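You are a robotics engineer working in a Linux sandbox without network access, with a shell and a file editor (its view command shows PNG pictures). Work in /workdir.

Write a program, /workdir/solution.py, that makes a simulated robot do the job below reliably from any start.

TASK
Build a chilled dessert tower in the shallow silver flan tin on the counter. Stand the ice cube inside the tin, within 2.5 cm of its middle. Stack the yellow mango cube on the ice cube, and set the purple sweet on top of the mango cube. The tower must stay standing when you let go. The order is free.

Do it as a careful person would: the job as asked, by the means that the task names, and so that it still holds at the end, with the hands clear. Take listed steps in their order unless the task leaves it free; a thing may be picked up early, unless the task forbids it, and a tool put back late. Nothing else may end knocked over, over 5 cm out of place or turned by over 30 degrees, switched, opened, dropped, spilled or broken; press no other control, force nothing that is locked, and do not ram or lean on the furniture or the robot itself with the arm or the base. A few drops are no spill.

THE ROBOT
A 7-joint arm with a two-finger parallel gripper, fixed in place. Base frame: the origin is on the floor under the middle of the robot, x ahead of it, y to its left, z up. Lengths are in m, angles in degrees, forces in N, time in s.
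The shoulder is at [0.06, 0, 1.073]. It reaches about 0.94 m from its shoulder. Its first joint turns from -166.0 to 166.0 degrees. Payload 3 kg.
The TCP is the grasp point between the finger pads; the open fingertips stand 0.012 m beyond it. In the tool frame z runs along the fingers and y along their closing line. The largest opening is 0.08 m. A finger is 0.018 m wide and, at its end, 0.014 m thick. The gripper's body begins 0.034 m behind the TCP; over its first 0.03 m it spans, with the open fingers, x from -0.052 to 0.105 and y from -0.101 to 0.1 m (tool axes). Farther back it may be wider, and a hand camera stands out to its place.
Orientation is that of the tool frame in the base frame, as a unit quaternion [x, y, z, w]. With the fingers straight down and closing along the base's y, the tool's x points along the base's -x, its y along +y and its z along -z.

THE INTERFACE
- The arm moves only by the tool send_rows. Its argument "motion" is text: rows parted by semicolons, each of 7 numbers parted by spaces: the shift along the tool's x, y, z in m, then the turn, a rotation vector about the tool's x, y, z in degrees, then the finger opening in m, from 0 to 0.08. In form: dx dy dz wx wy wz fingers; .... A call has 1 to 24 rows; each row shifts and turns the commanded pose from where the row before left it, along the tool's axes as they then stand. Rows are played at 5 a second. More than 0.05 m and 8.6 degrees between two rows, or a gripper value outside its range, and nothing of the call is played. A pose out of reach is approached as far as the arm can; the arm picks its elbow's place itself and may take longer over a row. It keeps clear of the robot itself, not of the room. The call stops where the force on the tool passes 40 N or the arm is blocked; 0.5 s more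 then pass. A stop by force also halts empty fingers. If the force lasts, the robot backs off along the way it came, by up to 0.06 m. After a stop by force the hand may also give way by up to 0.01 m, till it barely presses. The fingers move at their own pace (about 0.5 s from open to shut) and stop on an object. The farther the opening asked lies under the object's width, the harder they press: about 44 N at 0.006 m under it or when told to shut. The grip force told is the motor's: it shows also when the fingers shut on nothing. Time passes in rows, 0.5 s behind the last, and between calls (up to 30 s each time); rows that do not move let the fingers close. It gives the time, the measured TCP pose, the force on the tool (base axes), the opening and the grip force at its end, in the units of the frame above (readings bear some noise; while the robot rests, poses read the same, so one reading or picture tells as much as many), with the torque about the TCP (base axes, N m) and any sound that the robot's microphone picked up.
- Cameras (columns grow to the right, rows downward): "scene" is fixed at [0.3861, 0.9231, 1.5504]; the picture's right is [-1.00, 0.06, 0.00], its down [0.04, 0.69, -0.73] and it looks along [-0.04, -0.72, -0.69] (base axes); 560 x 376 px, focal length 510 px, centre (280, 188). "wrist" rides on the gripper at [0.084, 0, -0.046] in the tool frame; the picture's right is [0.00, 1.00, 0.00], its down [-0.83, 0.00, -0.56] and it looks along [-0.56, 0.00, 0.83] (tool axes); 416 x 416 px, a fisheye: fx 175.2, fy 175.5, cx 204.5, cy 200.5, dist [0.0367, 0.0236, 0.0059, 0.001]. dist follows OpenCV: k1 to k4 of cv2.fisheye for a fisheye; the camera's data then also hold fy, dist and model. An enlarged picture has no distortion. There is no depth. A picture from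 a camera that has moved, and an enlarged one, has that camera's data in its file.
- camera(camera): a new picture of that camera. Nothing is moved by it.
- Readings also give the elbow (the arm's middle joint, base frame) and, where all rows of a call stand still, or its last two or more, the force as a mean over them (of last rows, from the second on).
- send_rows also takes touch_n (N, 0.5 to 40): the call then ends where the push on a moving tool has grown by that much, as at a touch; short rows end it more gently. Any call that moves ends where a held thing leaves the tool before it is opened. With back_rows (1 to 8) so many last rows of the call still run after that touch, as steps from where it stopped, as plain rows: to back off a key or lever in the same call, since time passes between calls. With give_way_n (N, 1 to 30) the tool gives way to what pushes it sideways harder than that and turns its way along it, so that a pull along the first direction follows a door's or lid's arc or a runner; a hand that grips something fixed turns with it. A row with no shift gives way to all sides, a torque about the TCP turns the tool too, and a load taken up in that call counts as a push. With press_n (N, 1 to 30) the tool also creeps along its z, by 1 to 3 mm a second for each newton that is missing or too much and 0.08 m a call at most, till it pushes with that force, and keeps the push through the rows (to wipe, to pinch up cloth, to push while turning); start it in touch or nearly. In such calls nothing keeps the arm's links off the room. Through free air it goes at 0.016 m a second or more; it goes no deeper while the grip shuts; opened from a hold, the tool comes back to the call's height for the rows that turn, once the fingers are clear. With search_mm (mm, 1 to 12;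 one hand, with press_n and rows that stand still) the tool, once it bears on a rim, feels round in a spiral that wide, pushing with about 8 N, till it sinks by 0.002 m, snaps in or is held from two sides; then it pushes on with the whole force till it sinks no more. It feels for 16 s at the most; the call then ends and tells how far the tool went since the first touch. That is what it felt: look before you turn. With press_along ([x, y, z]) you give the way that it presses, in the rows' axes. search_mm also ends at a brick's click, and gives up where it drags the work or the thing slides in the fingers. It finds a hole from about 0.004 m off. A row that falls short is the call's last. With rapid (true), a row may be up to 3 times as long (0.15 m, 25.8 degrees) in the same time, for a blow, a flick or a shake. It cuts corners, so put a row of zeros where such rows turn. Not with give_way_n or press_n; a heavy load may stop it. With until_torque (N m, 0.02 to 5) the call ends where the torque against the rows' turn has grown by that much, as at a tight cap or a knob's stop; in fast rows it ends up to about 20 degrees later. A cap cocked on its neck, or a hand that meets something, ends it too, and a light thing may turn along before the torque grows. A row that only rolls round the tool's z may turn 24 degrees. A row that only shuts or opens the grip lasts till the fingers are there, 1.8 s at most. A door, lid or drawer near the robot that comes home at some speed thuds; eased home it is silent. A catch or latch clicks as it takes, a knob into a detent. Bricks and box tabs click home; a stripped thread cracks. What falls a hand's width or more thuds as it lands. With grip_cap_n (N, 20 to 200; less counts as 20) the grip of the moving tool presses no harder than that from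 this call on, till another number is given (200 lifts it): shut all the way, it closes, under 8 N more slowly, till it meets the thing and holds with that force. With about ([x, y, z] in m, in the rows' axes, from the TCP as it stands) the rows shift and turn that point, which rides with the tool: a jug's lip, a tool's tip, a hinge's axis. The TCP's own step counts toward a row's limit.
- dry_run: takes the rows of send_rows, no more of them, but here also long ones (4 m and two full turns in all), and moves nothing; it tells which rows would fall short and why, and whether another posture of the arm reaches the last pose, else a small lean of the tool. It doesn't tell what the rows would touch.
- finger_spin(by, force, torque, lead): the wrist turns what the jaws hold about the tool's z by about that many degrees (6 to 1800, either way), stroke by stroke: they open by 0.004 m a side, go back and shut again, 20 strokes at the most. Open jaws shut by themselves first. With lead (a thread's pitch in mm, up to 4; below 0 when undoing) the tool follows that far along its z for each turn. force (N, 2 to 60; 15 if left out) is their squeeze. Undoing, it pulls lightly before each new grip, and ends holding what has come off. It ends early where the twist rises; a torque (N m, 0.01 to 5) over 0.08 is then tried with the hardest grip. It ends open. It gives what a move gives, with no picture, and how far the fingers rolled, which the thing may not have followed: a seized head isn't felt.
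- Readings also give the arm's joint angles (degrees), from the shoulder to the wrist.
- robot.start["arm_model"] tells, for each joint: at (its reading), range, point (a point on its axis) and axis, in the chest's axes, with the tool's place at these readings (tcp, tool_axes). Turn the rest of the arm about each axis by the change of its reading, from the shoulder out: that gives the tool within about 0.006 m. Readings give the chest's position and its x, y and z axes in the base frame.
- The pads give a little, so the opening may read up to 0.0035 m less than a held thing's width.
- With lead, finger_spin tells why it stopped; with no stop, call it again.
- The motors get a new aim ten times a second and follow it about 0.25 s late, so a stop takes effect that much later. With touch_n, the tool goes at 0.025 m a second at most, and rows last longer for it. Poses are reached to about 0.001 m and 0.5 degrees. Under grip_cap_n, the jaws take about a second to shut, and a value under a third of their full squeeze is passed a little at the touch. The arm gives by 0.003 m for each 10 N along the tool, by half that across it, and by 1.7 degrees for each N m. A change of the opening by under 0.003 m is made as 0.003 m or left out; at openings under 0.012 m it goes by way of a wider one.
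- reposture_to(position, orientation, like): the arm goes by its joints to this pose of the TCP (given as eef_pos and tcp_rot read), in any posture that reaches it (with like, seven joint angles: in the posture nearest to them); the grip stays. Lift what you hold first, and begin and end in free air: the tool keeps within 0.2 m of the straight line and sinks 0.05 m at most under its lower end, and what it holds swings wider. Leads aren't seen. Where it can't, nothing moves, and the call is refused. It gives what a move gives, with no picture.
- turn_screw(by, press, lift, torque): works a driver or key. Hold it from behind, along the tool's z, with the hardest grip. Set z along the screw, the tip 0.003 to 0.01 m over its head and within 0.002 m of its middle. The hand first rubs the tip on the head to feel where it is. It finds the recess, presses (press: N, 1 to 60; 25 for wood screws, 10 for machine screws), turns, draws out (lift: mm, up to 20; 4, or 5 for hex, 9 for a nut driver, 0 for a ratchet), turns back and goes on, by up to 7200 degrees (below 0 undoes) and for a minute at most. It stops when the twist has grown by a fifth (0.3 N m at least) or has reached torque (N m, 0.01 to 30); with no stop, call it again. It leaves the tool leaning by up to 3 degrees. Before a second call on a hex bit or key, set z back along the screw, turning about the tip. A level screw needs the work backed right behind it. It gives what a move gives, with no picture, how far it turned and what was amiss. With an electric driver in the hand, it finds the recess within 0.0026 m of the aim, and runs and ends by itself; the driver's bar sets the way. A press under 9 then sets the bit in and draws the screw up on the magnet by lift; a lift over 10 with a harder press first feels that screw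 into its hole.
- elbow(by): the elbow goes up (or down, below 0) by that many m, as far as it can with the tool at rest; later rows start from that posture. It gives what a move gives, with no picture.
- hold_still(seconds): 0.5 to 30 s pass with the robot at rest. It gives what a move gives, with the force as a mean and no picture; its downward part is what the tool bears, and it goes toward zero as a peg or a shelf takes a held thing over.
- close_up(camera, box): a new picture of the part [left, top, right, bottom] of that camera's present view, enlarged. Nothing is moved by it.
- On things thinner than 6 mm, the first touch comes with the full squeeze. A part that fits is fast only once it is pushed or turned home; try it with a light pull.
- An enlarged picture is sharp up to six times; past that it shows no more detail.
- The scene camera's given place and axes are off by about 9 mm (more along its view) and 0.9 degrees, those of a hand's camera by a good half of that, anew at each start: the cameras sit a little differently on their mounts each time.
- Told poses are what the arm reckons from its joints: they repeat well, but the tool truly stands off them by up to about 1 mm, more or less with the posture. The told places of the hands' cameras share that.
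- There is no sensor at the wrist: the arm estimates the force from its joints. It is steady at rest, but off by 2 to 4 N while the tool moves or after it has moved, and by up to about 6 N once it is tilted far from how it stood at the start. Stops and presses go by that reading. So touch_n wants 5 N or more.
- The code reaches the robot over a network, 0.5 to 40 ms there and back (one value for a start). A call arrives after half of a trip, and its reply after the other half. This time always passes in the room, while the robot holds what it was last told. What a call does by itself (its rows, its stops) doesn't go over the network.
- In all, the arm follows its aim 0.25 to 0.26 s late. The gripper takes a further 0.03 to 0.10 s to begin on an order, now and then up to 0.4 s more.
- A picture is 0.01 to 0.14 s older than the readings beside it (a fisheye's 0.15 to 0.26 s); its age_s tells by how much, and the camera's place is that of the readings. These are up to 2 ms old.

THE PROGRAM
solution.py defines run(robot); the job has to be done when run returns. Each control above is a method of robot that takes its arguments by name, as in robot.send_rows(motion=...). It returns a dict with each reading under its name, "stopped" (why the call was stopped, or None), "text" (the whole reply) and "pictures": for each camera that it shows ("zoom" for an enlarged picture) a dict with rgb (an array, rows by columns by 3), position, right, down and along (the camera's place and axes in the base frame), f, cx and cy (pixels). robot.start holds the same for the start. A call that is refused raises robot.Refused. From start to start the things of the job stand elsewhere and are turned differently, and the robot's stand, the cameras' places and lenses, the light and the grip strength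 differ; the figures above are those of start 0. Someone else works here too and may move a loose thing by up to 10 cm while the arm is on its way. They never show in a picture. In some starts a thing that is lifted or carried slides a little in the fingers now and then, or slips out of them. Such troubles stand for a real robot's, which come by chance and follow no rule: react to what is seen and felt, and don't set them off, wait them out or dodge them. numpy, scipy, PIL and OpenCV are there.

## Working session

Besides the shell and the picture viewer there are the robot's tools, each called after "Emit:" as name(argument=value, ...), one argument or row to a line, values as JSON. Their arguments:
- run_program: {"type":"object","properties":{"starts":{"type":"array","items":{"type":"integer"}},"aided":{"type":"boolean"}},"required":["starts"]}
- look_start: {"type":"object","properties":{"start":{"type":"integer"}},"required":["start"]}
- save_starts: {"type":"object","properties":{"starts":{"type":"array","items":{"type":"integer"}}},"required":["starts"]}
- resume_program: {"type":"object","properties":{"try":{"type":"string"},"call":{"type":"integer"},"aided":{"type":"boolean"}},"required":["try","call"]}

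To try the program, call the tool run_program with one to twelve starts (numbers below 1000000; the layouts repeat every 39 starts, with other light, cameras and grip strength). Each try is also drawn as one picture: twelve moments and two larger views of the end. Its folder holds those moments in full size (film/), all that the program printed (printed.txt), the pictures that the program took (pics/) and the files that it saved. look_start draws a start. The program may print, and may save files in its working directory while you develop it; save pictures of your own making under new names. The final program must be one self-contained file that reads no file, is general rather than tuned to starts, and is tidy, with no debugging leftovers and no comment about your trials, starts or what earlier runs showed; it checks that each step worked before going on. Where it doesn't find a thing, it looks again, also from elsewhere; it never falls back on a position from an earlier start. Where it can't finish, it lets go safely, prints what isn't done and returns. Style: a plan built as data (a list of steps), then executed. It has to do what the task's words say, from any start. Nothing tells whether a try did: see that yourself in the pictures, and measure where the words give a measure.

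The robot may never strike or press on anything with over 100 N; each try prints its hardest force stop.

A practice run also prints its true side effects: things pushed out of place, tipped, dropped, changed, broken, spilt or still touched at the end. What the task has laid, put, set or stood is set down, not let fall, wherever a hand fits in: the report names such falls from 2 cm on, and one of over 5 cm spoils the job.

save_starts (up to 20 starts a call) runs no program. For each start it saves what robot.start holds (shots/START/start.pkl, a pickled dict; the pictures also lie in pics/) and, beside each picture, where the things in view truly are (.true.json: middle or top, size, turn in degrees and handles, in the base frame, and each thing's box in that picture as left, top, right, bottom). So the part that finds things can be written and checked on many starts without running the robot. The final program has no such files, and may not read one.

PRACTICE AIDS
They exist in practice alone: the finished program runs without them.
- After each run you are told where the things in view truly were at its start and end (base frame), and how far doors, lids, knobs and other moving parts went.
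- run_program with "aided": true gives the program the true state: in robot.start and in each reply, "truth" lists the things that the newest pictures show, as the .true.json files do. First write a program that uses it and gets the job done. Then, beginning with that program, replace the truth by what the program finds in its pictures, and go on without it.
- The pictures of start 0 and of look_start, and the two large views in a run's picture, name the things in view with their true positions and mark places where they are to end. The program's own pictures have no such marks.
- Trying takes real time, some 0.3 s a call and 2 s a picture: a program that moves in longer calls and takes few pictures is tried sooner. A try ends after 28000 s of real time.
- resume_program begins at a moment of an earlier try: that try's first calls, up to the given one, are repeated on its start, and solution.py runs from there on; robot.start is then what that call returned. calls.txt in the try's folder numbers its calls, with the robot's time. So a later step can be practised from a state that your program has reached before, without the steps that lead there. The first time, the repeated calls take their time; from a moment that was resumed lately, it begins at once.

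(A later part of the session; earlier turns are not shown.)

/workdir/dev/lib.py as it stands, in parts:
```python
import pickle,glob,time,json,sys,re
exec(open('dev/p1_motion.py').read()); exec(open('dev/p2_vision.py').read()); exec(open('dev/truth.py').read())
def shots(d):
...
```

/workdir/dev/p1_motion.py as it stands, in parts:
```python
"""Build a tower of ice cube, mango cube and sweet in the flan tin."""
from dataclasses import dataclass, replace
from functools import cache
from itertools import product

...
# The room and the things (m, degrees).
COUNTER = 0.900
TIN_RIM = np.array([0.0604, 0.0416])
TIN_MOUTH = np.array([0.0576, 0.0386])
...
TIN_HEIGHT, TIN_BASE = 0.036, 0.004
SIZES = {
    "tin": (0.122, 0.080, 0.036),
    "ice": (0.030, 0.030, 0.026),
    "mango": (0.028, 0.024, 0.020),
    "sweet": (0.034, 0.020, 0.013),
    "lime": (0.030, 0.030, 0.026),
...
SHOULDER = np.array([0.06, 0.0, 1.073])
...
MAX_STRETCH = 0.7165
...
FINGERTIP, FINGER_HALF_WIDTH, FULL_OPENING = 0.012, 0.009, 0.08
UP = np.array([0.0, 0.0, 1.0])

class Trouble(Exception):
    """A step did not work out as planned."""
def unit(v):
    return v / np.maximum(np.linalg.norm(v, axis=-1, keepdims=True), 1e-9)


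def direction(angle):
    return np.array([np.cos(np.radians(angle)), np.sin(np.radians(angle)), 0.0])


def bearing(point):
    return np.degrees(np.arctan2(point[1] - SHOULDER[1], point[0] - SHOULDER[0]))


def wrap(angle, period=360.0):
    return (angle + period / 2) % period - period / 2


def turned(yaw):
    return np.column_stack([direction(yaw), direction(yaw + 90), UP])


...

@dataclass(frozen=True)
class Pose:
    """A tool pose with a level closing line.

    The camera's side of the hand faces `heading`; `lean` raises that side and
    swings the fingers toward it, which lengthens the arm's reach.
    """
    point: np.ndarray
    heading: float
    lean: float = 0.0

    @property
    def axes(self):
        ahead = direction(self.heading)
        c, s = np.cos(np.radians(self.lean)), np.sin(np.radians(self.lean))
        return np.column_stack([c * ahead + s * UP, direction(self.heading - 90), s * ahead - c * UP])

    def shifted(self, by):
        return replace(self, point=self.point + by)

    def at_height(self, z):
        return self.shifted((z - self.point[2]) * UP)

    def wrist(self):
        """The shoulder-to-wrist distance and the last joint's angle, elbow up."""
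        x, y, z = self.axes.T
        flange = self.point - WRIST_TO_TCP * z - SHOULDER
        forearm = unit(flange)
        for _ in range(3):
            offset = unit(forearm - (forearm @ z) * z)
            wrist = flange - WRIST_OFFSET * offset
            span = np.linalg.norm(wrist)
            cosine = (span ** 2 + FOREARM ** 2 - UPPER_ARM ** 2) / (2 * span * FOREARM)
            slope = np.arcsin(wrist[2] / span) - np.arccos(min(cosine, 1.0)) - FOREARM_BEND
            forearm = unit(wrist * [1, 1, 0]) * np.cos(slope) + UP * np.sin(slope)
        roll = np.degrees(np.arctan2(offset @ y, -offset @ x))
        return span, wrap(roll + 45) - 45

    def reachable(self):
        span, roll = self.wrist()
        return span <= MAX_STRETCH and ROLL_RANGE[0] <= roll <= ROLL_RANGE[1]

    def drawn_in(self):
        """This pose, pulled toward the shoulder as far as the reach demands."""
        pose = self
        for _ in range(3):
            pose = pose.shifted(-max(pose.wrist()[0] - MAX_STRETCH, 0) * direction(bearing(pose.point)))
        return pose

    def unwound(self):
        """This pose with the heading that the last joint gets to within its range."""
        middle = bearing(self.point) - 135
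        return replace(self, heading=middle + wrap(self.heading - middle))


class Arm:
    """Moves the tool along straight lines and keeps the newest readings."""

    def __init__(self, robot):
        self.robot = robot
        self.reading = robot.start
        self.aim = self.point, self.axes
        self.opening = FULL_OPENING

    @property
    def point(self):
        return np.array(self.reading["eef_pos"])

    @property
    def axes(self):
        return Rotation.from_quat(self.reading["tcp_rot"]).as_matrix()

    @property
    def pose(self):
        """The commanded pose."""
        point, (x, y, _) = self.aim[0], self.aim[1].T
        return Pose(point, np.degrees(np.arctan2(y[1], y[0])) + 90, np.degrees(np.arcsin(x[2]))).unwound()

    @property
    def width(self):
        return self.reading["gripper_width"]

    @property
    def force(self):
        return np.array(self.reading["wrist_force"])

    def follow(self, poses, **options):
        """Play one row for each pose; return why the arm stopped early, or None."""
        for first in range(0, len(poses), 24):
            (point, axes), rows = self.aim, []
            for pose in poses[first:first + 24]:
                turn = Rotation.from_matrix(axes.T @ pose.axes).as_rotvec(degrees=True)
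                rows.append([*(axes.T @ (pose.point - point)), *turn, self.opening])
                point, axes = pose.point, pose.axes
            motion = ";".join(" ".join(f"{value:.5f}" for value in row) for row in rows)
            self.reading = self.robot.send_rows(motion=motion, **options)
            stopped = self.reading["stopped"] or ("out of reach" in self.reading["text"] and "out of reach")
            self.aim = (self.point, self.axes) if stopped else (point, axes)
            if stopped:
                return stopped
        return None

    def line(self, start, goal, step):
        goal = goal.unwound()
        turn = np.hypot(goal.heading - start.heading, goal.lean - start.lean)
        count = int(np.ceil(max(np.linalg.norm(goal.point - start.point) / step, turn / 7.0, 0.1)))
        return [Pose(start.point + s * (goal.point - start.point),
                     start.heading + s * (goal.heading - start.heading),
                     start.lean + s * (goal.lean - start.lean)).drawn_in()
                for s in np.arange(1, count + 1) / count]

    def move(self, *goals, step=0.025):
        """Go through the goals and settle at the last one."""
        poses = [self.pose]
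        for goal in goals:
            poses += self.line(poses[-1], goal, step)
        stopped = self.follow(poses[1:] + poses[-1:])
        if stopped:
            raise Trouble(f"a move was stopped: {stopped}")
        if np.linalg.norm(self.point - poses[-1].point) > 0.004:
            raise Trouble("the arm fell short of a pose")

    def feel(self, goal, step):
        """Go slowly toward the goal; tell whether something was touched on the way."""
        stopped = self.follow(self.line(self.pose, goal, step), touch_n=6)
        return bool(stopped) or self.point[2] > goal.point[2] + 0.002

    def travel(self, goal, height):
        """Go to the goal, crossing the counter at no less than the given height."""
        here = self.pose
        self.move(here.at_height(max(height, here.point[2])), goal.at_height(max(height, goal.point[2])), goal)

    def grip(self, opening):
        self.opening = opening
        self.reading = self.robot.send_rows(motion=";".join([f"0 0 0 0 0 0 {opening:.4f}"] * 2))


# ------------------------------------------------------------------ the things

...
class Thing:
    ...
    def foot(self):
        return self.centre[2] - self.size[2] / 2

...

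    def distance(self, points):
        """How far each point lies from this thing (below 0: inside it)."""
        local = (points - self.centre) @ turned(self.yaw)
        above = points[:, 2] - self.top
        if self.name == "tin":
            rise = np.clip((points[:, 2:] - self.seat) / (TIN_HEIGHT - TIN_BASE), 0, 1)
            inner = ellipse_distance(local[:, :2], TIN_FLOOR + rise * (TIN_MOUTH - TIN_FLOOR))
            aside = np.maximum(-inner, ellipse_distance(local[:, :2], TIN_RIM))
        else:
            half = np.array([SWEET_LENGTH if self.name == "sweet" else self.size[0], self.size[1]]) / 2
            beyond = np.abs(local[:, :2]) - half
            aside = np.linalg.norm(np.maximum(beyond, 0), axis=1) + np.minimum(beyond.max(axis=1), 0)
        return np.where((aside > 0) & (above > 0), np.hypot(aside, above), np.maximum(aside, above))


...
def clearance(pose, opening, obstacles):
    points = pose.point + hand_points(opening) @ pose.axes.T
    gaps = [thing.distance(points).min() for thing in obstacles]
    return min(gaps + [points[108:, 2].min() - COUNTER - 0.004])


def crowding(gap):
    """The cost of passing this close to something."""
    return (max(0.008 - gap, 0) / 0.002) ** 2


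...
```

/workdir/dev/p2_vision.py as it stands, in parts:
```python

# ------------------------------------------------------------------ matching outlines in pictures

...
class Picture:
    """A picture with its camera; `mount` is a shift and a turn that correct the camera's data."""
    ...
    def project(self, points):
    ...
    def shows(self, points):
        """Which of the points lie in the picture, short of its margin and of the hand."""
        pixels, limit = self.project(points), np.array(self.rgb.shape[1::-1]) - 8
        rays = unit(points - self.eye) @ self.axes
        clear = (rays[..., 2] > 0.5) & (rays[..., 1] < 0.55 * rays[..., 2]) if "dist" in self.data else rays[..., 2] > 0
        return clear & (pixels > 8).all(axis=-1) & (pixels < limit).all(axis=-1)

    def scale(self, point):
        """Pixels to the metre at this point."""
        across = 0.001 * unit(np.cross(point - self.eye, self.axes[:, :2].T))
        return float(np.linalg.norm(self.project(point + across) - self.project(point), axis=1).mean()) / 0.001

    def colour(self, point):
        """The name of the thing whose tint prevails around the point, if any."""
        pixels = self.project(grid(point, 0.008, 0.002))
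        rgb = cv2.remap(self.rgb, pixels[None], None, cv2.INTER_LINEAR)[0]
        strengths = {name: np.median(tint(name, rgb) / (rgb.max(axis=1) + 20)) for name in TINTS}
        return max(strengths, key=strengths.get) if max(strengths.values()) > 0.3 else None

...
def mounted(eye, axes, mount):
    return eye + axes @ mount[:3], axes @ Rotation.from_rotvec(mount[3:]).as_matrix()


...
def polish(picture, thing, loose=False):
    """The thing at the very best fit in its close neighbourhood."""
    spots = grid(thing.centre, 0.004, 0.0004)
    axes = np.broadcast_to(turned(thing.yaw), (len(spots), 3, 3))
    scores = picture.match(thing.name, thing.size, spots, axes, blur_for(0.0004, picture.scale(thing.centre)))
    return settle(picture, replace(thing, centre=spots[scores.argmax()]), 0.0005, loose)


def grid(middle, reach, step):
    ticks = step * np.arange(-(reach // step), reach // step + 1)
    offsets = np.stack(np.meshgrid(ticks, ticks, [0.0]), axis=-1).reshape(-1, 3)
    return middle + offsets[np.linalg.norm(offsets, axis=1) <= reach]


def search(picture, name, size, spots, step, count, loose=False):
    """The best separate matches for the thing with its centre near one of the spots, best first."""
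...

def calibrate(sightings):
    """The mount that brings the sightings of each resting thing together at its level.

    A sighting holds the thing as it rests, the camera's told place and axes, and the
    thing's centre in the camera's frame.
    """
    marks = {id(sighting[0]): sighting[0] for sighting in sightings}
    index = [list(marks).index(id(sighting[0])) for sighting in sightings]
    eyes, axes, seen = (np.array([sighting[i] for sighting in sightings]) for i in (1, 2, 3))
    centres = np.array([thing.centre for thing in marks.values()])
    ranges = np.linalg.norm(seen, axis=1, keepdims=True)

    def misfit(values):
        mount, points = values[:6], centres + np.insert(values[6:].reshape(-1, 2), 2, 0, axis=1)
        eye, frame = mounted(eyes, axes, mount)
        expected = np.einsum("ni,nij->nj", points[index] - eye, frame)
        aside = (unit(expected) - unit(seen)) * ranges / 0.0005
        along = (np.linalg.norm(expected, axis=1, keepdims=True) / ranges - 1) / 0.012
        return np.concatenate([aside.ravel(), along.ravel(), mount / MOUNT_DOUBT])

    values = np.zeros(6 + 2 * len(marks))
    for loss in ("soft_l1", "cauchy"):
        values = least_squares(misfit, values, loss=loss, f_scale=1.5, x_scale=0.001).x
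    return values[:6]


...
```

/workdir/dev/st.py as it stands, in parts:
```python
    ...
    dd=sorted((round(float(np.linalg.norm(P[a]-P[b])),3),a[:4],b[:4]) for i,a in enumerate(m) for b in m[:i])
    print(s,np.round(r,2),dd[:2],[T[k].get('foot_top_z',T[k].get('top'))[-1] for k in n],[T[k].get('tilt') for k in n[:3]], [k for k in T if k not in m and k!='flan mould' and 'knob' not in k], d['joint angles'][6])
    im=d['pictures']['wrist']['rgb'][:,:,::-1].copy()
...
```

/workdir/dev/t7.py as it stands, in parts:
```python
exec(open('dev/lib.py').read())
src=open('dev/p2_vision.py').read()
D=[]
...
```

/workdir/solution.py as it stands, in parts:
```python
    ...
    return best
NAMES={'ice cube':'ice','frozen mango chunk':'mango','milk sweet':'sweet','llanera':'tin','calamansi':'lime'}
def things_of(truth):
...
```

View /workdir/dev/a.png

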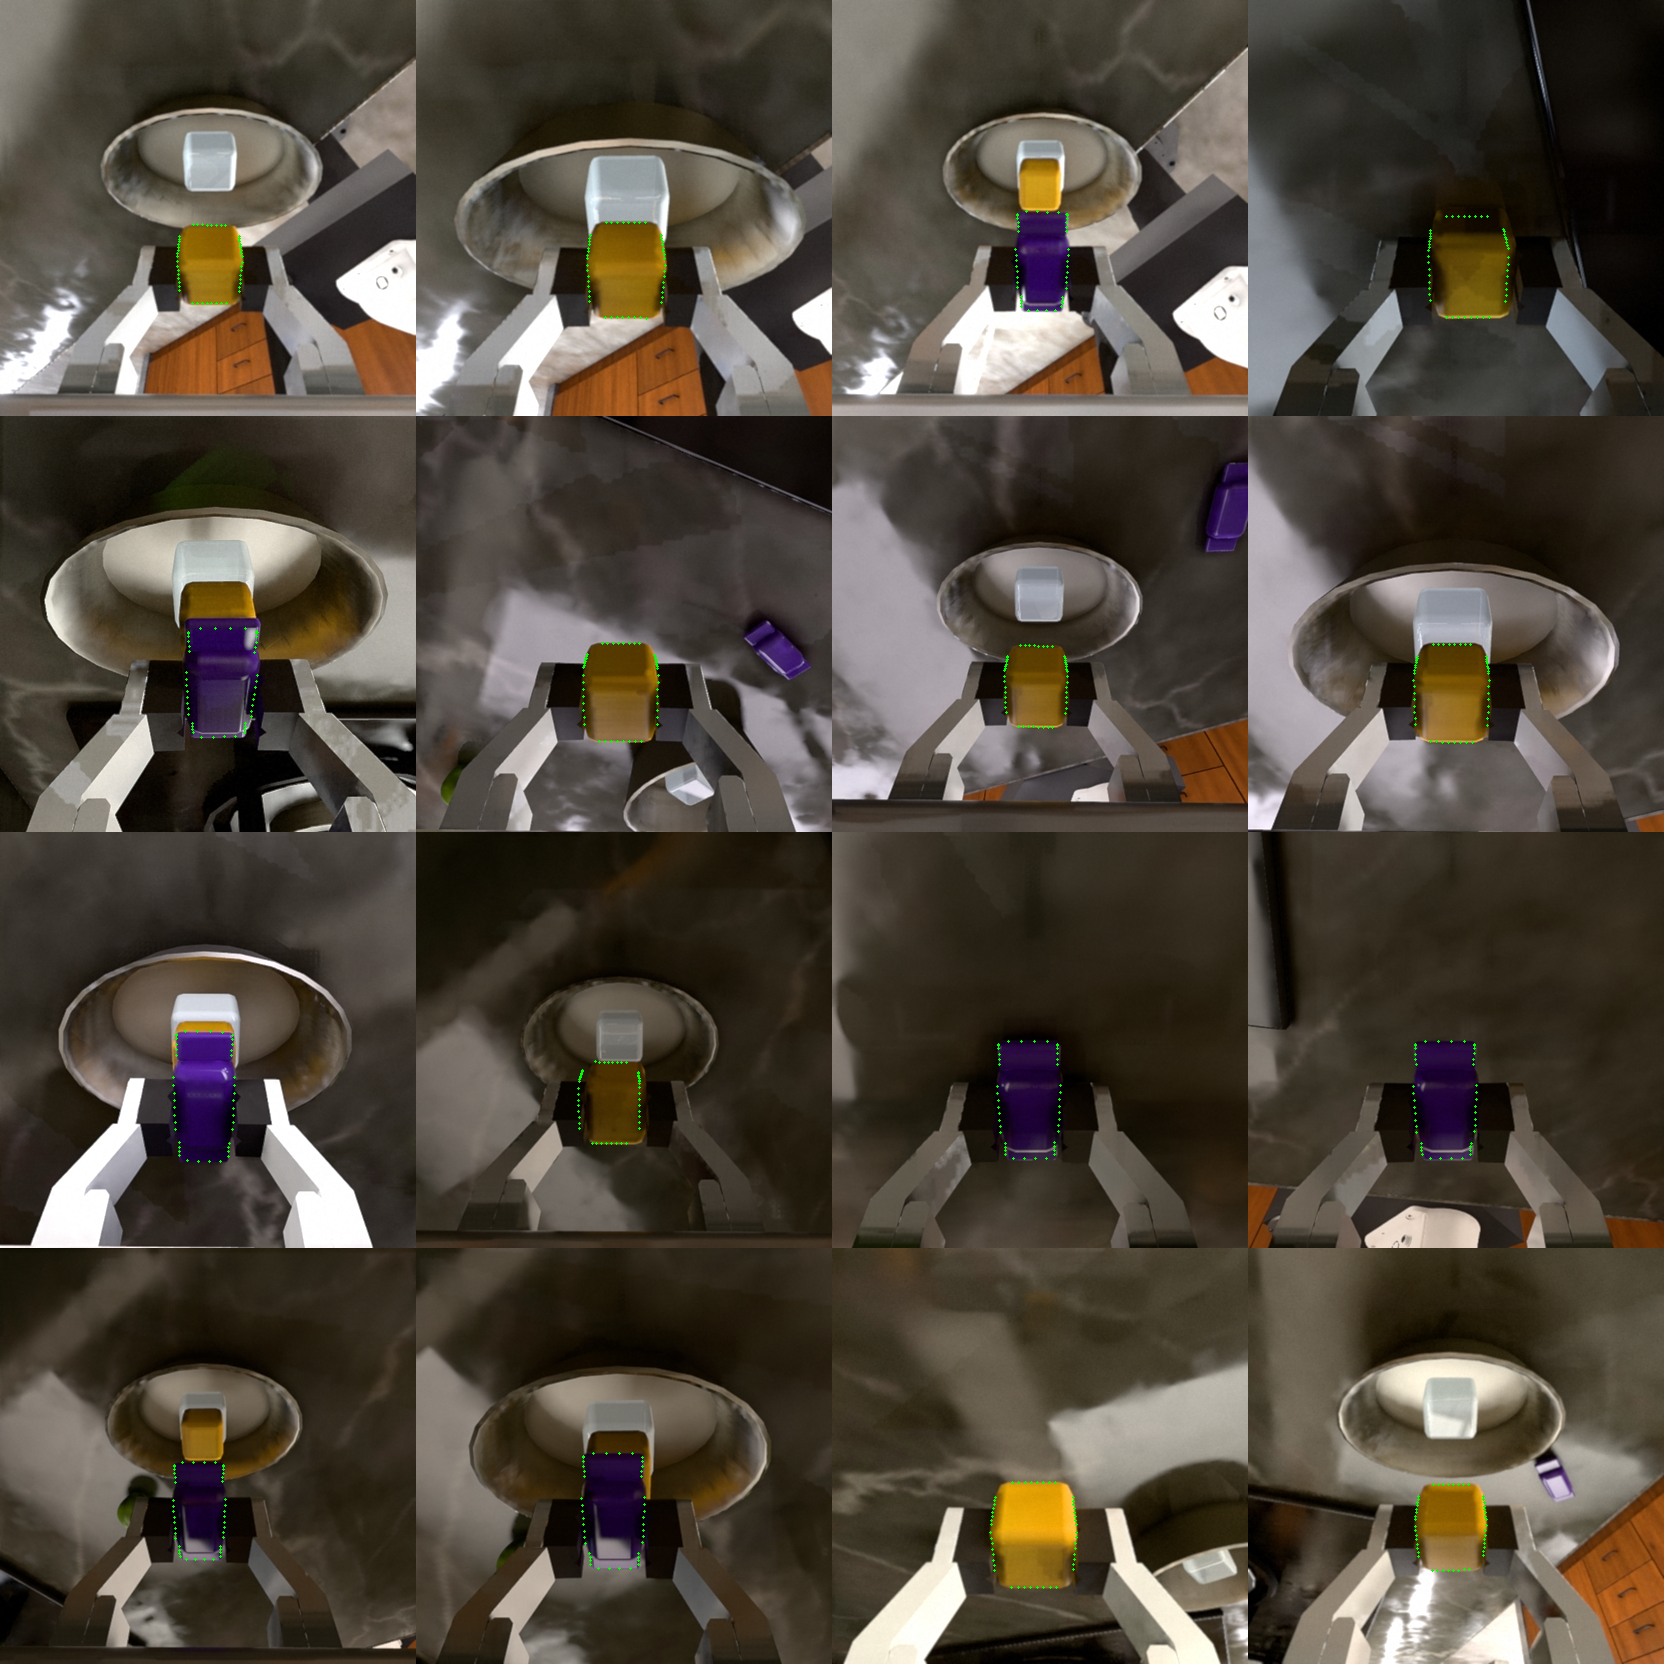

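```bash
cd /workdir; cp dev/p1_motion.py dev/p1_motion_old.py; python - <<'E'
import json,glob,numpy as np
P=[]
for f in glob.glob('shots/*/pics/000_*.true.json'):
    for t in json.load(open(f))['things']:
        if t['name'] in('ice cube','flan mould','frozen mango chunk','milk sweet','calamansi'): P.append(t['centre'])
P=np.array(P); b=np.degrees(np.arctan2(P[:,1],P[:,0]-.06)); print(P.min(0),P.max(0),b.min(),b.max())

s=open('dev/p1_motion.py').read()
s=s.replace('from dataclasses import','from contextlib import suppress\nfrom dataclasses import').replace('import product','import permutations, product')
s=s.replace('COUNTER = 0.900\n','COUNTER, HOB = 0.900, 0.908\n')
a=s.index('class Arm:'); b=s.index('# ------------------------------------------------------------------ the things')
s=s[:a]+'''class Arm:
    """Moves the tool along straight lines and keeps the newest readings."""

    def __init__(self, robot):
        self.robot = robot
        self.reading = robot.start
        self.aim = self.point, self.axes
        self.opening = FULL_OPENING

    @property
    def point(self):
        return np.array(self.reading["eef_pos"])

    @property
    def axes(self):
        return Rotation.from_quat(self.reading["tcp_rot"]).as_matrix()

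    @property
    def pose(self):
        x, y, _ = self.axes.T
        return Pose(self.point, np.degrees(np.arctan2(y[1], y[0])) + 90, np.degrees(np.arcsin(x[2]))).unwound()

    @property
    def width(self):
        return self.reading["gripper_width"]

    def follow(self, poses, **options):
        """Play one row for each pose; return why the arm stopped early, or None."""
        for first in range(0, len(poses), 24):
            (point, axes), rows = self.aim, []
            for pose in poses[first:first + 24]:
                turn = Rotation.from_matrix(axes.T @ pose.axes).as_rotvec(degrees=True)
                rows.append([*(axes.T @ (pose.point - point)), *turn, self.opening])
                point, axes = pose.point, pose.axes
            motion = ";".join(" ".join(f"{value:.5f}" for value in row) for row in rows)
            self.reading = self.robot.send_rows(motion=motion, **options)
            stopped = self.reading["stopped"] or ("out of reach" in self.reading["text"] and "out of reach")
            self.aim = (self.point, self.axes) if stopped else (point, axes)
            if stopped:
                return stopped
        return None

    def path(self, goals, step):
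        """Poses from here through the goals, a row apart."""
        poses = [self.pose]
        for goal in goals:
            start, goal = poses[-1], goal.unwound()
            turn = np.hypot(goal.heading - start.heading, goal.lean - start.lean)
            count = int(np.ceil(max(np.linalg.norm(goal.point - start.point) / step, turn / 7.0, 0.1)))
            poses += [Pose(start.point + s * (goal.point - start.point),
                           start.heading + s * (goal.heading - start.heading),
                           start.lean + s * (goal.lean - start.lean)).drawn_in()
                      for s in np.arange(1, count + 1) / count]
        return poses[1:]

    def go(self, poses):
        """Pass the poses in free air and come to rest exactly at the last one."""
        for _ in range(2):
            stopped = self.follow(poses + poses[-1:])
            if stopped:
                raise Trouble(f"a move was stopped: {stopped}")
            self.aim = self.point, self.axes
            error = np.linalg.norm(self.point - poses[-1].point)
            if error < 0.0008:
                return
            poses = self.path(poses[-1:], 0.01)
        if error > 0.004:
            raise Trouble("the arm fell short of a pose")

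    def move(self, *goals, step=0.025):
        self.go(self.path(goals, step))

    def travel(self, goal):
        """Go to the goal with an empty hand, well above everything on the counter."""
        here = self.pose
        self.move(here.at_height(max(TRAVEL_HEIGHT, here.point[2])),
                  goal.at_height(max(TRAVEL_HEIGHT, goal.point[2])), goal)

    def feel(self, goal, step):
        """Go down slowly toward the goal; tell whether something was touched, and leave it unpressed."""
        if self.follow(self.path([goal], step), touch_n=6):
            return True
        touched = self.point[2] > goal.point[2] + 0.002
        if touched:
            self.follow([self.pose])
        return touched

    def grip(self, opening):
        self.opening = opening
        self.reading = self.robot.send_rows(motion=";".join([f"0 0 0 0 0 0 {opening:.4f}"] * 2))


'''+s[b:]
s=s.replace('UP = np.array([0.0, 0.0, 1.0])','TRAVEL_HEIGHT = 1.0\nUP = np.array([0.0, 0.0, 1.0])')
s=s.replace('''    def distance(self, points):''','''    def on(self, level):
        return replace(self, centre=self.centre + (level - self.foot) * UP)

    def spans(self, point):
        """Whether the point lies over this thing's top, or over the tin's mouth."""
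        local = ((point - self.centre) @ turned(self.yaw))[:2]
        if self.name == "tin":
            return np.linalg.norm(local / TIN_MOUTH) < 1
        return bool((np.abs(local) < np.array(self.size[:2]) / 2).all())

    def bears(self, other):
        return abs(other.foot - self.seat) < 0.005 and self.spans(other.centre)

    def distance(self, points):''')
s=s.replace('''def turned(yaw):''','''def apart(first, second):
    """The level distance between two points."""
    return float(np.linalg.norm((first - second)[:2]))


def turned(yaw):''')
a=s.index('@dataclass(frozen=True)\nclass Transfer')
s=s[:a]+'''@dataclass(frozen=True)
class Grasp:
    """A hold on a thing as it rests: the tool's pose, the thing's width and the opening on the way down."""
    thing: Thing
    pose: Pose
    width: float
    opening: float

    @property
    def rise(self):
        """The TCP's height over the thing's foot."""
        return self.pose.point[2] - self.thing.foot

    @property
    def lead(self):
        """How far the thing's centre lies from the TCP toward the camera's side."""
        return (self.thing.centre - self.pose.point) @ direction(self.pose.heading)

    def following(self, thing):
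        """The same hold on the thing at a slightly different place."""
        point = self.pose.point + thing.centre - self.thing.centre
        heading = self.pose.heading + wrap(thing.yaw - self.pose.heading, 90)
        return replace(self, thing=thing, pose=replace(self.pose, point=point, heading=heading))

    def held_at(self, pose):
        """The thing as it is held with the tool at this pose."""
        centre = pose.point + self.lead * direction(pose.heading)
        yaw = self.thing.yaw + pose.heading - self.pose.heading
        return replace(self.thing, centre=centre, yaw=yaw).on(pose.point[2] - self.rise)


LEANS = (0, 8, 14, 19, 23, 27, 30, 33)
TIP_HEIGHTS = {"ice": (0.009, 0.014), "mango": (0.004, 0.008), "sweet": (0.002,)}
RELEASE_GAP = 0.007


def tcp_height(tip, lean):
    """The TCP's height when the fingers' lowest corner is at `tip`."""
    return tip + FINGERTIP * np.cos(np.radians(lean)) + FINGER_HALF_WIDTH * np.sin(np.radians(lean))


def workable(pose):
    return pose.reachable() and pose.shifted(0.03 * UP).wrist()[0] <= MAX_STRETCH + 0.001


def cheapest(options):
    return min(options, key=lambda option: option[0], default=(np.inf, None))


def grasps(thing, obstacles, lean, tip, heading_now):
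    """Ways to take the thing by two opposite faces, each with its cost."""
    point = np.array([*thing.centre[:2], tcp_height(thing.foot + tip, lean)])
    for quarter in range(0, 4, 2 if thing.name == "sweet" else 1):
        pose = Pose(point, thing.yaw + 90 * quarter, lean).unwound()
        if workable(pose):
            width = thing.size[1 - quarter % 2]
            for gap, cost in ((0.012, 0.0), (0.007, 1.5)):
                cost += crowding(clearance(pose, width + gap, obstacles))
                yield cost + abs(pose.heading - heading_now) / 200, Grasp(thing, pose, width, width + gap)


def places(grasp, support, others, heading_now):
    """Tool poses that set the held thing on the support, each with its cost."""
    obstacles = [other for other in others if other.name == "tin" or other.name != support.name]
    shifts = (0.0, 0.004, 0.008) if support.name == "tin" else (0.0,)
    for turn in np.arange(0, 360, 10):
        for shift in shifts:
            heading = support.yaw + turn
            point = support.centre - shift * direction(bearing(support.centre)) - grasp.lead * direction(heading)
            pose = Pose(point, heading, grasp.pose.lean).at_height(support.seat + grasp.rise).unwound()
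            if workable(pose):
                cost = crowding(clearance(pose, grasp.width + RELEASE_GAP, obstacles)) + shift / 0.002
                yield cost + abs(wrap(turn, 90)) / 20 + abs(pose.heading - heading_now) / 200, pose
                break


def choose_grasp(thing, support, others, heading_now):
    """The least cramped and least leaning hold with which the thing can be taken and set on the support."""
    obstacles = [other for other in others if other.name == "tin" or not other.bears(thing)]
    least, best = np.inf, None
    for lean, (rank, tip) in product(LEANS, enumerate(TIP_HEIGHTS[thing.name])):
        base = lean / 8 + 2 * rank
        if base >= least:
            continue
        cost, grasp = cheapest(grasps(thing, obstacles, lean, tip, heading_now))
        if base + cost < least:
            cost += base + cheapest(places(grasp, support, others, grasp.pose.heading))[0]
            if cost < least:
                least, best = cost, grasp
    if best is None:
        raise Trouble(f"the {thing.name} or the {support.name} is out of reach")
    return best
'''
open('dev/p1_motion.py','w').write(s)

s=open('dev/p2_vision.py').read()
s=s[:s.index('def calibrate(')].rstrip()+'\n'
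s=s.replace("> 0.3 else None","> 0.35 else None")
open('dev/p2_vision.py','w').write(s)
E
cat > dev/p3_eyes.py <<'E'


# ------------------------------------------------------------------ keeping track of the things

NAMES = ("tin", "sweet", "mango", "lime", "ice")
NEEDED = ("tin", "ice", "mango", "sweet")
SURE = {"tin": 0.34, "ice": 0.52, "mango": 0.4, "sweet": 0.36, "lime": 0.35}
MOUNT_DOUBT = np.array([0.004, 0.004, 0.007, 0.007, 0.007, 0.007])


@dataclass(frozen=True)
class Sighting:
    """A thing's centre in the hand camera's frame, with the camera's told pose and the centre's known height."""
    eye: np.ndarray
    axes: np.ndarray
    seen: np.ndarray
    height: float

    def centre(self, mount):
        eye, axes = mounted(self.eye, self.axes, mount)
        return at_level(eye, axes @ self.seen, self.height)


def at_level(eye, ray, height):
    return eye + ray * (height - eye[2]) / ray[2]


def calibrate(tracks):
    """The hand camera's mount that brings together the sightings in each track of one resting thing."""
    index, eyes, axes, seen = (np.array(column) for column in zip(*(
        (number, one.eye, one.axes, one.seen) for number, track in enumerate(tracks) for one in track)))
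    centres = np.array([track[0].centre(np.zeros(6)) for track in tracks])
    ranges = np.linalg.norm(seen, axis=1, keepdims=True)

    def misfit(values):
        mount, points = values[:6], centres + np.insert(values[6:].reshape(-1, 2), 2, 0, axis=1)
        true_eyes, true_axes = mounted(eyes, axes, mount)
        expected = np.einsum("ni,nij->nj", points[index] - true_eyes, true_axes)
        aside = (unit(expected) - unit(seen)) * ranges / 0.0005
        along = (np.linalg.norm(expected, axis=1, keepdims=True) / ranges - 1) / 0.012
        return np.concatenate([aside.ravel(), along.ravel(), mount / MOUNT_DOUBT])

    values = np.zeros(6 + 2 * len(tracks))
    for loss in ("soft_l1", "cauchy"):
        values = least_squares(misfit, values, loss=loss, f_scale=1.5, x_scale=0.001, max_nfev=60).x
    return values[:6]


def coarse_step(name):
    return 0.008 if name == "tin" else 0.005


class Eyes:
    """Finds the things in pictures and remembers where they rest."""

    def __init__(self, robot):
        self.robot = robot
        self.mount = np.zeros(6)
        self.calibrated = False
        self.things = {}
        self.tracks = []
        self.track_of = {}
        self.tumbled = set()

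    def others(self, name):
        return [thing for thing in self.things.values() if thing.name != name]

    def covered(self, name):
        return name != "tin" and name in self.things and any(map(self.things[name].bears, self.others(name)))

    def assume(self, thing):
        """Remember a thing at a new place; what stands in the tin goes along with it."""
        old = self.things.get(thing.name)
        if old and thing.name == "tin" and apart(old.centre, thing.centre) > 0.008:
            turn = wrap(thing.yaw - old.yaw, 180)
            for other in self.others("tin"):
                if old.spans(other.centre) and other.foot > old.foot + 0.002:
                    centre = thing.centre + turned(turn) @ (other.centre - old.centre)
                    self.assume(replace(other, centre=centre, yaw=other.yaw + turn))
        self.things[thing.name] = thing
        self.track_of.pop(thing.name, None)

    def forget(self, name):
        self.things.pop(name, None)
        self.track_of.pop(name, None)

    def hints(self, names):
        """Rough places of those of the named things that the scene camera shows."""
        picture = Picture(self.robot.camera(camera="scene")["pictures"]["scene"])
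        found = [self.candidates(picture, name, SHOULDER + 0.45 * direction(0), 0.8)[:1] for name in names]
        return {thing.name: thing.centre for best in found for thing in best if thing.score > SURE[thing.name]}

    def wide(self):
        return Picture(self.robot.camera(camera="wrist")["pictures"]["wrist"], self.mount)

    def close_up(self, wide, point, reach):
        pixel, half = wide.project(point), max(reach * wide.scale(point), 35)
        if half > 105:
            return wide
        box = np.clip([pixel - half, pixel + half], 0, wide.rgb.shape[1::-1])
        reply = self.robot.close_up(camera="wrist", box=[int(value) for value in box.ravel()])
        return Picture(reply["pictures"]["zoom"], self.mount)

    def sizes(self, name):
        """The ways in which the thing may stand."""
        if name not in self.tumbled:
            return [self.things[name].size if name in self.things else SIZES[name]]
        return sorted({size for size in permutations(SIZES[name])
                       if size[0] >= size[1] and (name != "sweet" or size[0] == SIZES[name][0])})

    def candidates(self, picture, name, middle, reach):
        """Where the thing may be, on the counter around `middle` or on another thing; best first."""
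        step, found = coarse_step(name), []
        for size in self.sizes(name):
            spots = [grid(np.array([*middle[:2], COUNTER]), reach, step)]
            if name in self.tumbled:
                spots += [grid(other.on(other.seat + 0.0).centre * [1, 1, 0] + other.seat * UP, 0.012, step)
                          for other in self.others(name)]
            spots = np.concatenate(spots) + size[2] / 2 * UP
            spots = spots[np.linalg.norm(spots - SHOULDER, axis=1) < 1.05]
            found += search(picture, name, size, spots, step, 5)
        likely = [thing for thing in found if thing.score > 0.7 * SURE[name]
                  and not (name == "ice" and picture.colour(thing.centre))]
        return sorted(likely, key=score_of, reverse=True)

    def rested(self, fit, eye):
        """The fitted thing, moved along the line of sight onto what it stands on; None if nothing is there."""
        def on(level):
            return replace(fit, centre=at_level(eye, fit.centre - eye, level + fit.size[2] / 2))

        distance = np.linalg.norm(fit.centre - eye)
        under = [other for other in self.others(fit.name) if fit.name != "tin" and other.spans(on(other.seat).centre)]
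        levels = [other.seat for other in under]
        if all(other.name != "tin" for other in under):
            levels += [COUNTER, HOB] if self.calibrated and distance < 0.2 else [COUNTER]
        level = min(levels, key=lambda z: abs(z - fit.foot) + 0.003 * (z == HOB))
        return on(level) if abs(level - fit.foot) < (0.05 if self.calibrated else 0.1) * distance else None

    def measure(self, wide, guess):
        """Fit the thing near the guess in an enlarged picture and remember it; tell whether it is there."""
        name, step = guess.name, coarse_step(guess.name) / 2
        doubt = 0.012 if self.calibrated else 0.025
        picture = self.close_up(wide, guess.centre, (0.07 if name == "tin" else 0.03) + doubt)
        fits = [polish(picture, polish(picture, fit, loose), True)
                for size in self.sizes(name) for loose in (False, True)
                for fit in search(picture, name, size, grid(replace(guess, size=size).on(guess.foot).centre, doubt, step),
                                  step, 2, loose)[:1]]
        for fit in sorted(fits, key=score_of, reverse=True):
            thing = self.rested(fit, picture.eye)
            if thing and fit.score > SURE[name] and not (name == "ice" and picture.colour(fit.centre)):
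                self.note(thing, Sighting(*picture.told, (fit.centre - picture.eye) @ picture.axes, thing.centre[2]))
                return True
        return False

    def note(self, thing, sighting):
        old, track = self.things.get(thing.name), self.track_of.get(thing.name)
        limit = 0.006 if self.calibrated else 0.035
        if not track or apart(old.centre, thing.centre) > limit or abs(old.centre[2] - thing.centre[2]) > 0.001:
            track = []
            self.tracks.append(track)
        track.append(sighting)
        self.assume(thing)
        self.track_of[thing.name] = track

    def locate(self, wide, name):
        """Seek the thing where it was last known, then all over the picture; tell whether it was found."""
        last = self.things.get(name)
        if last and wide.shows(last.centre) and self.measure(wide, last):
            return True
        return any(self.measure(wide, guess) for guess in self.candidates(wide, name, wide.eye, 0.45)[:3])

    def glance(self, wide, names):
        """Notice whether any of the named things on the counter has been moved."""
        for old in [self.things[name] for name in names if name in self.things]:
            if old.foot < COUNTER + 0.002 and wide.shows(old.centre):
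                for new in self.candidates(wide, old.name, old.centre, 0.13)[:1]:
                    if new.score > SURE[old.name] + 0.1 and apart(new.centre, old.centre) > 0.006:
                        self.assume(new)

    def look(self, names, also=()):
        """Measure the named things from where the hand is, and glance at others; return the names found."""
        wide = self.wide()
        self.glance(wide, also)
        found = {name for name in names if not self.covered(name) and self.locate(wide, name)}
        if found:
            self.mount = calibrate(self.tracks)
            for name, track in self.track_of.items():
                self.things[name] = replace(self.things[name], centre=track[-1].centre(self.mount))
        return found
E
cat > dev/p4_job.py <<'E'


# ------------------------------------------------------------------ doing the job

VIEWS = ((-260, 1.12), (-180, 1.14), (-90, 1.09))
HOVER, STAND_OFF, HEADROOM = 0.07, 0.045, 0.013
TOLERANCES = {"ice": 0.016, "mango": 0.006, "sweet": 0.006}
ATTEMPTS = 8


class Cook:
    """Carries out the steps of the plan; each raises Trouble if its check fails."""

    def __init__(self, robot):
        self.arm = Arm(robot)
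        self.eyes = Eyes(robot)
        self.things = self.eyes.things
        self.grasp = None

    def spots(self, seen):
        """Places to look at: amid the things, then at each missing one, then all along the counter."""
        hints = {**self.eyes.hints([name for name in NEEDED if name not in self.things]),
                 **{name: thing.centre for name, thing in self.things.items()}}
        for view in VIEWS:
            points = list({**hints, **{name: self.things[name].centre for name in seen}}.values())
            if points:
                yield (np.min(points, axis=0) + np.max(points, axis=0)) / 2, view
        for name in NEEDED:
            if name not in seen:
                hint = {**hints, **self.eyes.hints([name])}.get(name)
                yield from ((hint, view) for view in VIEWS if hint is not None and name not in seen)
        yield from product([SHOULDER + 0.55 * direction(angle) for angle in (55, 25, -5)], VIEWS)

    def survey(self):
        """Find everything from several sides, which also shows how the hand camera really sits."""
        eyes, seen = self.eyes, set()
        for number, (spot, (turn, height)) in enumerate(self.spots(seen), 1):
            self.arm.travel(Pose(spot, bearing(spot) + turn).at_height(height))
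            seen |= eyes.look([name for name in NAMES if not (eyes.calibrated and name in seen)])
            seen |= {name for name in ("mango", "ice") if "sweet" in seen and eyes.covered(name)}
            repeats = sum(len(track) - 1 for track in eyes.tracks)
            eyes.calibrated |= number >= len(VIEWS) and repeats >= 4
            if eyes.calibrated and seen >= set(NEEDED):
                return
        for name in set(NEEDED) - seen:
            eyes.forget(name)

    def stands(self, name, support):
        """Whether the thing is known to stand well on its support."""
        if name not in self.things or support not in self.things:
            return False
        thing, base = self.things[name], self.things[support]
        slack = 0.006 if self.eyes.covered(name) else 0.0
        return base.bears(thing) and apart(thing.centre, base.centre) < TOLERANCES[name] + slack

    def stack(self, name, support):
        """Take the thing, set it on the support and see that it stands there."""
        if self.stands(name, support):
            return
        for needed in (name, support):
            if needed not in self.things:
                raise Hopeless(f"the {needed} is nowhere to be seen")
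        if self.eyes.covered(name):
            raise Hopeless(f"something lies on the {name}")
        self.take(self.approach(name, support))
        self.set_down(self.bring(support))
        if not (self.eyes.look([name]) and self.stands(name, support)):
            self.eyes.tumbled.update(TOLERANCES)
            raise Trouble(f"the {name} does not stand well on the {support}")

    def approach(self, name, support):
        """Come down to just over the thing, looking on the way until it lies as expected; return the grasp."""
        arm = self.arm
        for _ in range(5):
            grasp = choose_grasp(self.things[name], self.things[support], self.eyes.others(name), arm.pose.heading)
            arm.opening = FULL_OPENING
            arm.travel(grasp.pose.shifted(HOVER * UP))
            if self.still_fits(grasp):
                grasp = grasp.following(self.things[name])
                arm.opening = grasp.opening
                arm.move(grasp.pose.at_height(tcp_height(grasp.thing.top + 0.01, grasp.pose.lean)))
                if self.still_fits(grasp):
                    return grasp.following(self.things[name])
                arm.move(arm.pose.shifted(0.04 * UP))
        raise Trouble(f"the {name} does not keep still")

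    def still_fits(self, grasp):
        """Look at the thing and its neighbours; tell whether they are as they were when the grasp was chosen."""
        name, before = grasp.thing.name, {**self.things, grasp.thing.name: grasp.thing}
        if not self.eyes.look([name], also=[other for other in NAMES if other != name]):
            raise Trouble(f"the {name} is no longer in view")
        thing = self.things[name]
        turn = wrap(thing.yaw - grasp.thing.yaw, 90 if thing.size[0] == thing.size[1] else 180)
        return (thing.size == grasp.thing.size and abs(turn) < 8
                and all(np.linalg.norm(self.things[key].centre - old.centre) < 0.005 for key, old in before.items()))

    def take(self, grasp):
        """Feel down around the thing, dodging what the fingers land on, and grip it."""
        arm, thing = self.arm, grasp.thing
        ahead, narrow = direction(grasp.pose.heading), grasp.width + 0.005
        for shift, opening in ((0.0, grasp.opening), (0.0, narrow), (0.005, narrow), (-0.005, narrow)):
            goal = grasp.pose.shifted(shift * ahead)
            if opening != arm.opening:
                arm.grip(opening)
            arm.move(goal.at_height(arm.point[2]), step=0.005)
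            if not arm.feel(goal, 0.003):
                break
            stuck = arm.pose
            arm.move(stuck.shifted(0.003 * UP))
        else:
            if stuck.point[2] > tcp_height(thing.top - 0.004, stuck.lean):
                self.eyes.tumbled.add(thing.name)
                raise Trouble(f"the fingers do not get down around the {thing.name}")
            arm.move(stuck.shifted(0.0005 * UP))
        arm.grip(0.0)
        self.grasp = replace(grasp, pose=arm.pose, width=max(grasp.width, arm.width))
        self.eyes.forget(thing.name)
        if abs(arm.width + 0.0015 - grasp.width) > 0.006:
            self.eyes.tumbled.add(thing.name)
            raise Trouble(f"the grip on the {thing.name} has the wrong width")

    def holding(self):
        return self.grasp is not None and self.arm.width > 0.008

    def carry(self, goal):
        """Take the held thing to over the goal, no higher than it takes to clear what is in the way."""
        arm, rise = self.arm, self.grasp.rise
        low = max(COUNTER + TIN_HEIGHT + HEADROOM + rise, self.grasp.pose.point[2] + HEADROOM)

        def cleared(pose):
            tops = [thing.top + HEADROOM + rise - max(apart(pose.point, thing.centre) - 0.08, 0) / 2
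                    for thing in self.things.values()]
            return pose.at_height(max(pose.point[2], *tops))

        lift = arm.path([cleared(arm.pose.at_height(low))], 0.012)
        across = arm.path([arm.pose.at_height(low), goal.at_height(low)], 0.02)
        arm.go(lift + [cleared(pose) for pose in across if abs(pose.point[2] - low) < 1e-6])
        self.check_hold()

    def check_hold(self):
        if not self.holding():
            raise Trouble(f"the {self.grasp.thing.name} slipped out")

    def place_on(self, support):
        pose = cheapest(places(self.grasp, self.things[support], list(self.things.values()), self.arm.pose.heading))[1]
        if pose is None:
            raise Trouble(f"the {support} is out of reach with this grasp")
        return pose

    def bring(self, support):
        """Carry the thing to just short of the support and measure that; return the pose that sets it down."""
        also = [] if support == "tin" else ["tin"]
        for _ in range(4):
            expected, place = self.things[support], self.place_on(support)
            self.carry(place.shifted(-STAND_OFF * direction(place.heading)))
            if not self.eyes.look([support], also):
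                self.arm.move(place.shifted(0.13 * UP))
                self.eyes.look(["tin"] if also else [])
                if not self.eyes.look([support]):
                    raise Trouble(f"the {support} is no longer in view")
            elif np.linalg.norm(self.things[support].centre - expected.centre) < 0.012:
                if not all(self.stands(*pair) for pair in pairs_below(support)):
                    raise Trouble(f"the {support} has left its place")
                return self.place_on(support)
        raise Trouble(f"the {support} does not keep still")

    def set_down(self, place):
        """Lower the held thing until it touches, then let go and rise."""
        self.carry(place)
        self.arm.move(place.shifted(HEADROOM * UP), step=0.008)
        touched = self.arm.feel(place.shifted(-0.009 * UP), 0.001)
        self.check_hold()
        if not touched:
            raise Trouble(f"nothing bears the {self.grasp.thing.name}")
        self.release(place.point[2])

    def release(self, height):
        """Open the fingers a little and draw them straight up; `height` is the TCP's as the thing should rest."""
        arm, grasp, self.grasp = self.arm, self.grasp, None
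        self.eyes.assume(grasp.held_at(arm.pose.at_height(height)))
        arm.grip(grasp.width + RELEASE_GAP)
        arm.move(arm.pose.shifted(HOVER * UP), step=0.01)
        arm.grip(FULL_OPENING)

    def inspect(self):
        """Draw the hand clear, and see that the whole tower still stands."""
        self.arm.move(self.arm.pose.shifted(0.05 * UP))
        self.arm.robot.hold_still(seconds=2)
        if self.eyes.look(["tin", "sweet"]) != {"tin", "sweet"} or self.undone():
            self.eyes.tumbled.update(TOLERANCES)
            raise Trouble("the tower is not seen standing")

    def undone(self):
        return [step for step in PLAN if step.action == "stack" and not self.stands(*step.things)]

    def withdraw(self):
        """After trouble: put back what is held, and raise the open hand."""
        arm, grasp = self.arm, self.grasp
        if self.holding():
            with suppress(Trouble):
                if apart(arm.point, grasp.pose.point) > 0.003:
                    self.carry(grasp.pose)
                arm.feel(arm.pose.at_height(grasp.pose.point[2] - 0.003), 0.002)
        if self.holding():
            self.release(grasp.pose.point[2])
        elif grasp:
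            self.grasp = None
            self.eyes.tumbled.update(TOLERANCES)
            self.eyes.assume(grasp.held_at(arm.pose).on(COUNTER))
        arm.move(arm.pose.at_height(max(arm.point[2], TRAVEL_HEIGHT + 0.03)), step=0.012)
        arm.grip(FULL_OPENING)


class Hopeless(Trouble):
    """Trying again would not help."""


@dataclass(frozen=True)
class Step:
    action: str
    things: tuple = ()


PLAN = [
    Step("survey"),
    Step("stack", ("ice", "tin")),
    Step("stack", ("mango", "ice")),
    Step("stack", ("sweet", "mango")),
    Step("inspect"),
]


def pairs_below(name):
    """The (thing, support) pairs of the plan from this thing down to the tin."""
    supports = dict(step.things for step in PLAN if step.action == "stack")
    while name in supports:
        yield name, supports[name]
        name = supports[name]


def run(robot):
    cook = Cook(robot)
    for _ in range(ATTEMPTS):
        try:
            for step in PLAN:
                getattr(cook, step.action)(*step.things)
            print("Done: the tower stands in the tin.")
            return
        except (Trouble, robot.Refused) as trouble:
            print(f"Trouble: {trouble}.")
            with suppress(Trouble, robot.Refused):
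                cook.withdraw()
            if isinstance(trouble, Hopeless):
                break
    undone = [f"the {step.things[0]} on the {step.things[1]}" for step in cook.undone()]
    print("Not done:", "; ".join(undone) or "the last check of the tower")
E
cat > dev/p9_debug.py <<'E'


# ---- dev only
import pickle as _pk, time as _tm, traceback as _tb
_NM={'ice cube':'ice','frozen mango chunk':'mango','milk sweet':'sweet','flan mould':'tin','calamansi':'lime'}
class _Rec:
    def __init__(s,robot): s.r=robot; s.start=robot.start; s.log=[]; s.Refused=robot.Refused; s.truth={}; s.t=0
    def __getattr__(s,n):
        def f(**kw):
            r=getattr(s.r,n)(**kw); s.log.append((n,_TAG[0],kw,r)); s.t=r.get('t',s.t)
            if r.get('stopped'): _dbg('   stop:',r['stopped'])
            for t in r.get('truth',[]) if r.get('pictures') else []:
                if t['name'] in _NM: s.truth[_NM[t['name']]]=t
            return r
        return f
_TAG=['']; _F=[None]; _R=[None]
def _dbg(*a): print('%6.1f #%d'%(_R[0].t,len(_R[0].log)),*a,file=_F[0],flush=True)
def _fmt(t):
    s=f'{t.name} {np.round(t.centre*1000,1)} yaw {t.yaw:.0f} s{t.score:.2f}'+('' if t.size==SIZES[t.name] else f' size {t.size}')
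    tr=_R[0].truth.get(t.name)
    return s+(f" ERR {np.round(1000*(t.centre-tr['centre']),1)}" if tr else '')
def _wrap(cls,n,after=None):
    f=getattr(cls,n)
    def g(self,*a,**k):
        if cls is Cook: _TAG[0]=n+' '+' '.join(x for x in a if isinstance(x,str)); _dbg(_TAG[0])
        r=f(self,*a,**k)
        if after: after(self,r,*a)
        return r
    setattr(cls,n,g)
for _n in('survey','inspect','withdraw','set_down','bring'): _wrap(Cook,_n)
_wrap(Cook,'approach',lambda s,r,*a:_dbg('  grasp',np.round(r.pose.point*1000),'rel %.0f lean %.0f'%(r.pose.heading-bearing(r.pose.point),r.pose.lean),r.width,r.opening))
_wrap(Cook,'take',lambda s,r,*a:_dbg('  width',s.arm.width,'lead %.1f'%(1000*s.grasp.lead),'off',np.round(1000*(s.grasp.pose.point-a[0].pose.point),1)))
_wrap(Arm,'feel',lambda s,r,*a:_dbg('  feel',r,np.round(1000*(s.point-a[0].point),1),s.reading['wrist_force']))
_wrap(Eyes,'rested',lambda s,r,*a:(r is None or a[0].score<SURE[a[0].name]) and _dbg('     rej',_fmt(a[0]),r is None))
_wrap(Eyes,'measure',lambda s,r,*a:_dbg('   measure',_fmt(s.things[a[1].name]) if r else 'FAILED '+_fmt(a[1])))
_wrap(Eyes,'look',lambda s,r,*a:_dbg('  look',sorted(r),np.round(s.mount[:3]*1000,1),np.round(np.degrees(s.mount[3:]),2),*([_fmt(s.things[n]) for n in r] if len(r)==1 else [])))
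_wrap(Eyes,'hints',lambda s,r,*a:_dbg('  hints',{k:np.round(v[:2],2).tolist() for k,v in r.items()}))
_run=run
def run(robot):
    _R[0]=_Rec(robot); _F[0]=open('dbg.txt','w')
    try: _run(_R[0])
    finally:
        print('t',_R[0].t,'calls',len(_R[0].log))
        _pk.dump((robot.start,_R[0].log),open('log.pkl','wb'))
E
cat > dev/build.sh <<'E'
cd /workdir; cat dev/p1_motion.py dev/p2_vision.py dev/p3_eyes.py dev/p4_job.py "$@" > solution.py; python -c "import solution"; rm -rf __pycache__; wc -l solution.py
E
sh dev/build.sh dev/p9_debug.py
```

```text
[-0.005  0.054  0.906] [0.799 0.829 0.918] 6.091513708854194 96.57423272581977
1092 solution.py
```

```bash
cd /workdir; python - <<'E'
s=open('dev/p1_motion.py').read()
a=s.index('    def path(self, goals, step):'); b=s.index('    def go(self, poses):')
s=s[:a]+s[b:]
s=s.replace('''class Arm:
''','''def path(start, goals, step):
    """Poses along straight lines from the start through the goals, a row apart."""
    poses = [start]
    for goal in goals:
        start, goal = poses[-1], goal.unwound()
        turn = np.hypot(goal.heading - start.heading, goal.lean - start.lean)
        count = int(np.ceil(max(np.linalg.norm(goal.point - start.point) / step, turn / 7.0, 0.1)))
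        poses += [Pose(start.point + s * (goal.point - start.point),
                       start.heading + s * (goal.heading - start.heading),
                       start.lean + s * (goal.lean - start.lean)).drawn_in()
                  for s in np.arange(1, count + 1) / count]
    return poses[1:]


class Arm:
''')
s=s.replace('self.path(','path(self.pose, ')
open('dev/p1_motion.py','w').write(s)
s=open('dev/p4_job.py').read()
s=s.replace('''        lift = arm.path([cleared(arm.pose.at_height(low))], 0.012)
        across = arm.path([arm.pose.at_height(low), goal.at_height(low)], 0.02)
        arm.go(lift + [cleared(pose) for pose in across if abs(pose.point[2] - low) < 1e-6])
''','''        start = arm.pose.at_height(low)
        across = [cleared(pose) for pose in path(start, [goal.at_height(low)], 0.02)]
        arm.go(path(arm.pose, [cleared(start)], 0.012) + across)
''')
s=s.replace('''        self.arm.move(place.shifted(HEADROOM * UP), step=0.008)
''','''        if self.arm.point[2] > place.point[2] + HEADROOM + 0.002 and self.arm.feel(place.shifted(HEADROOM * UP), 0.004):
            raise Trouble(f"something is in the way of the {self.grasp.thing.name}")
''')
s=s.replace('(55, 25, -5)','(55, 85, 25)')
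open('dev/p4_job.py','w').write(s)
s=open('dev/p3_eyes.py').read()
s=s.replace('SHOULDER + 0.45 * direction(0), 0.8)','SHOULDER, 1.0)')
s=s.replace('''grid(other.on(other.seat + 0.0).centre * [1, 1, 0] + other.seat * UP, 0.012, step)
                          for other in self.others(name)]''','''grid(np.array([*other.centre[:2], other.seat]), 0.012, step) for other in self.others(name)]''')
open('dev/p3_eyes.py','w').write(s)
E
sh dev/build.sh dev/p9_debug.py
```

```text
1093 solution.py
```

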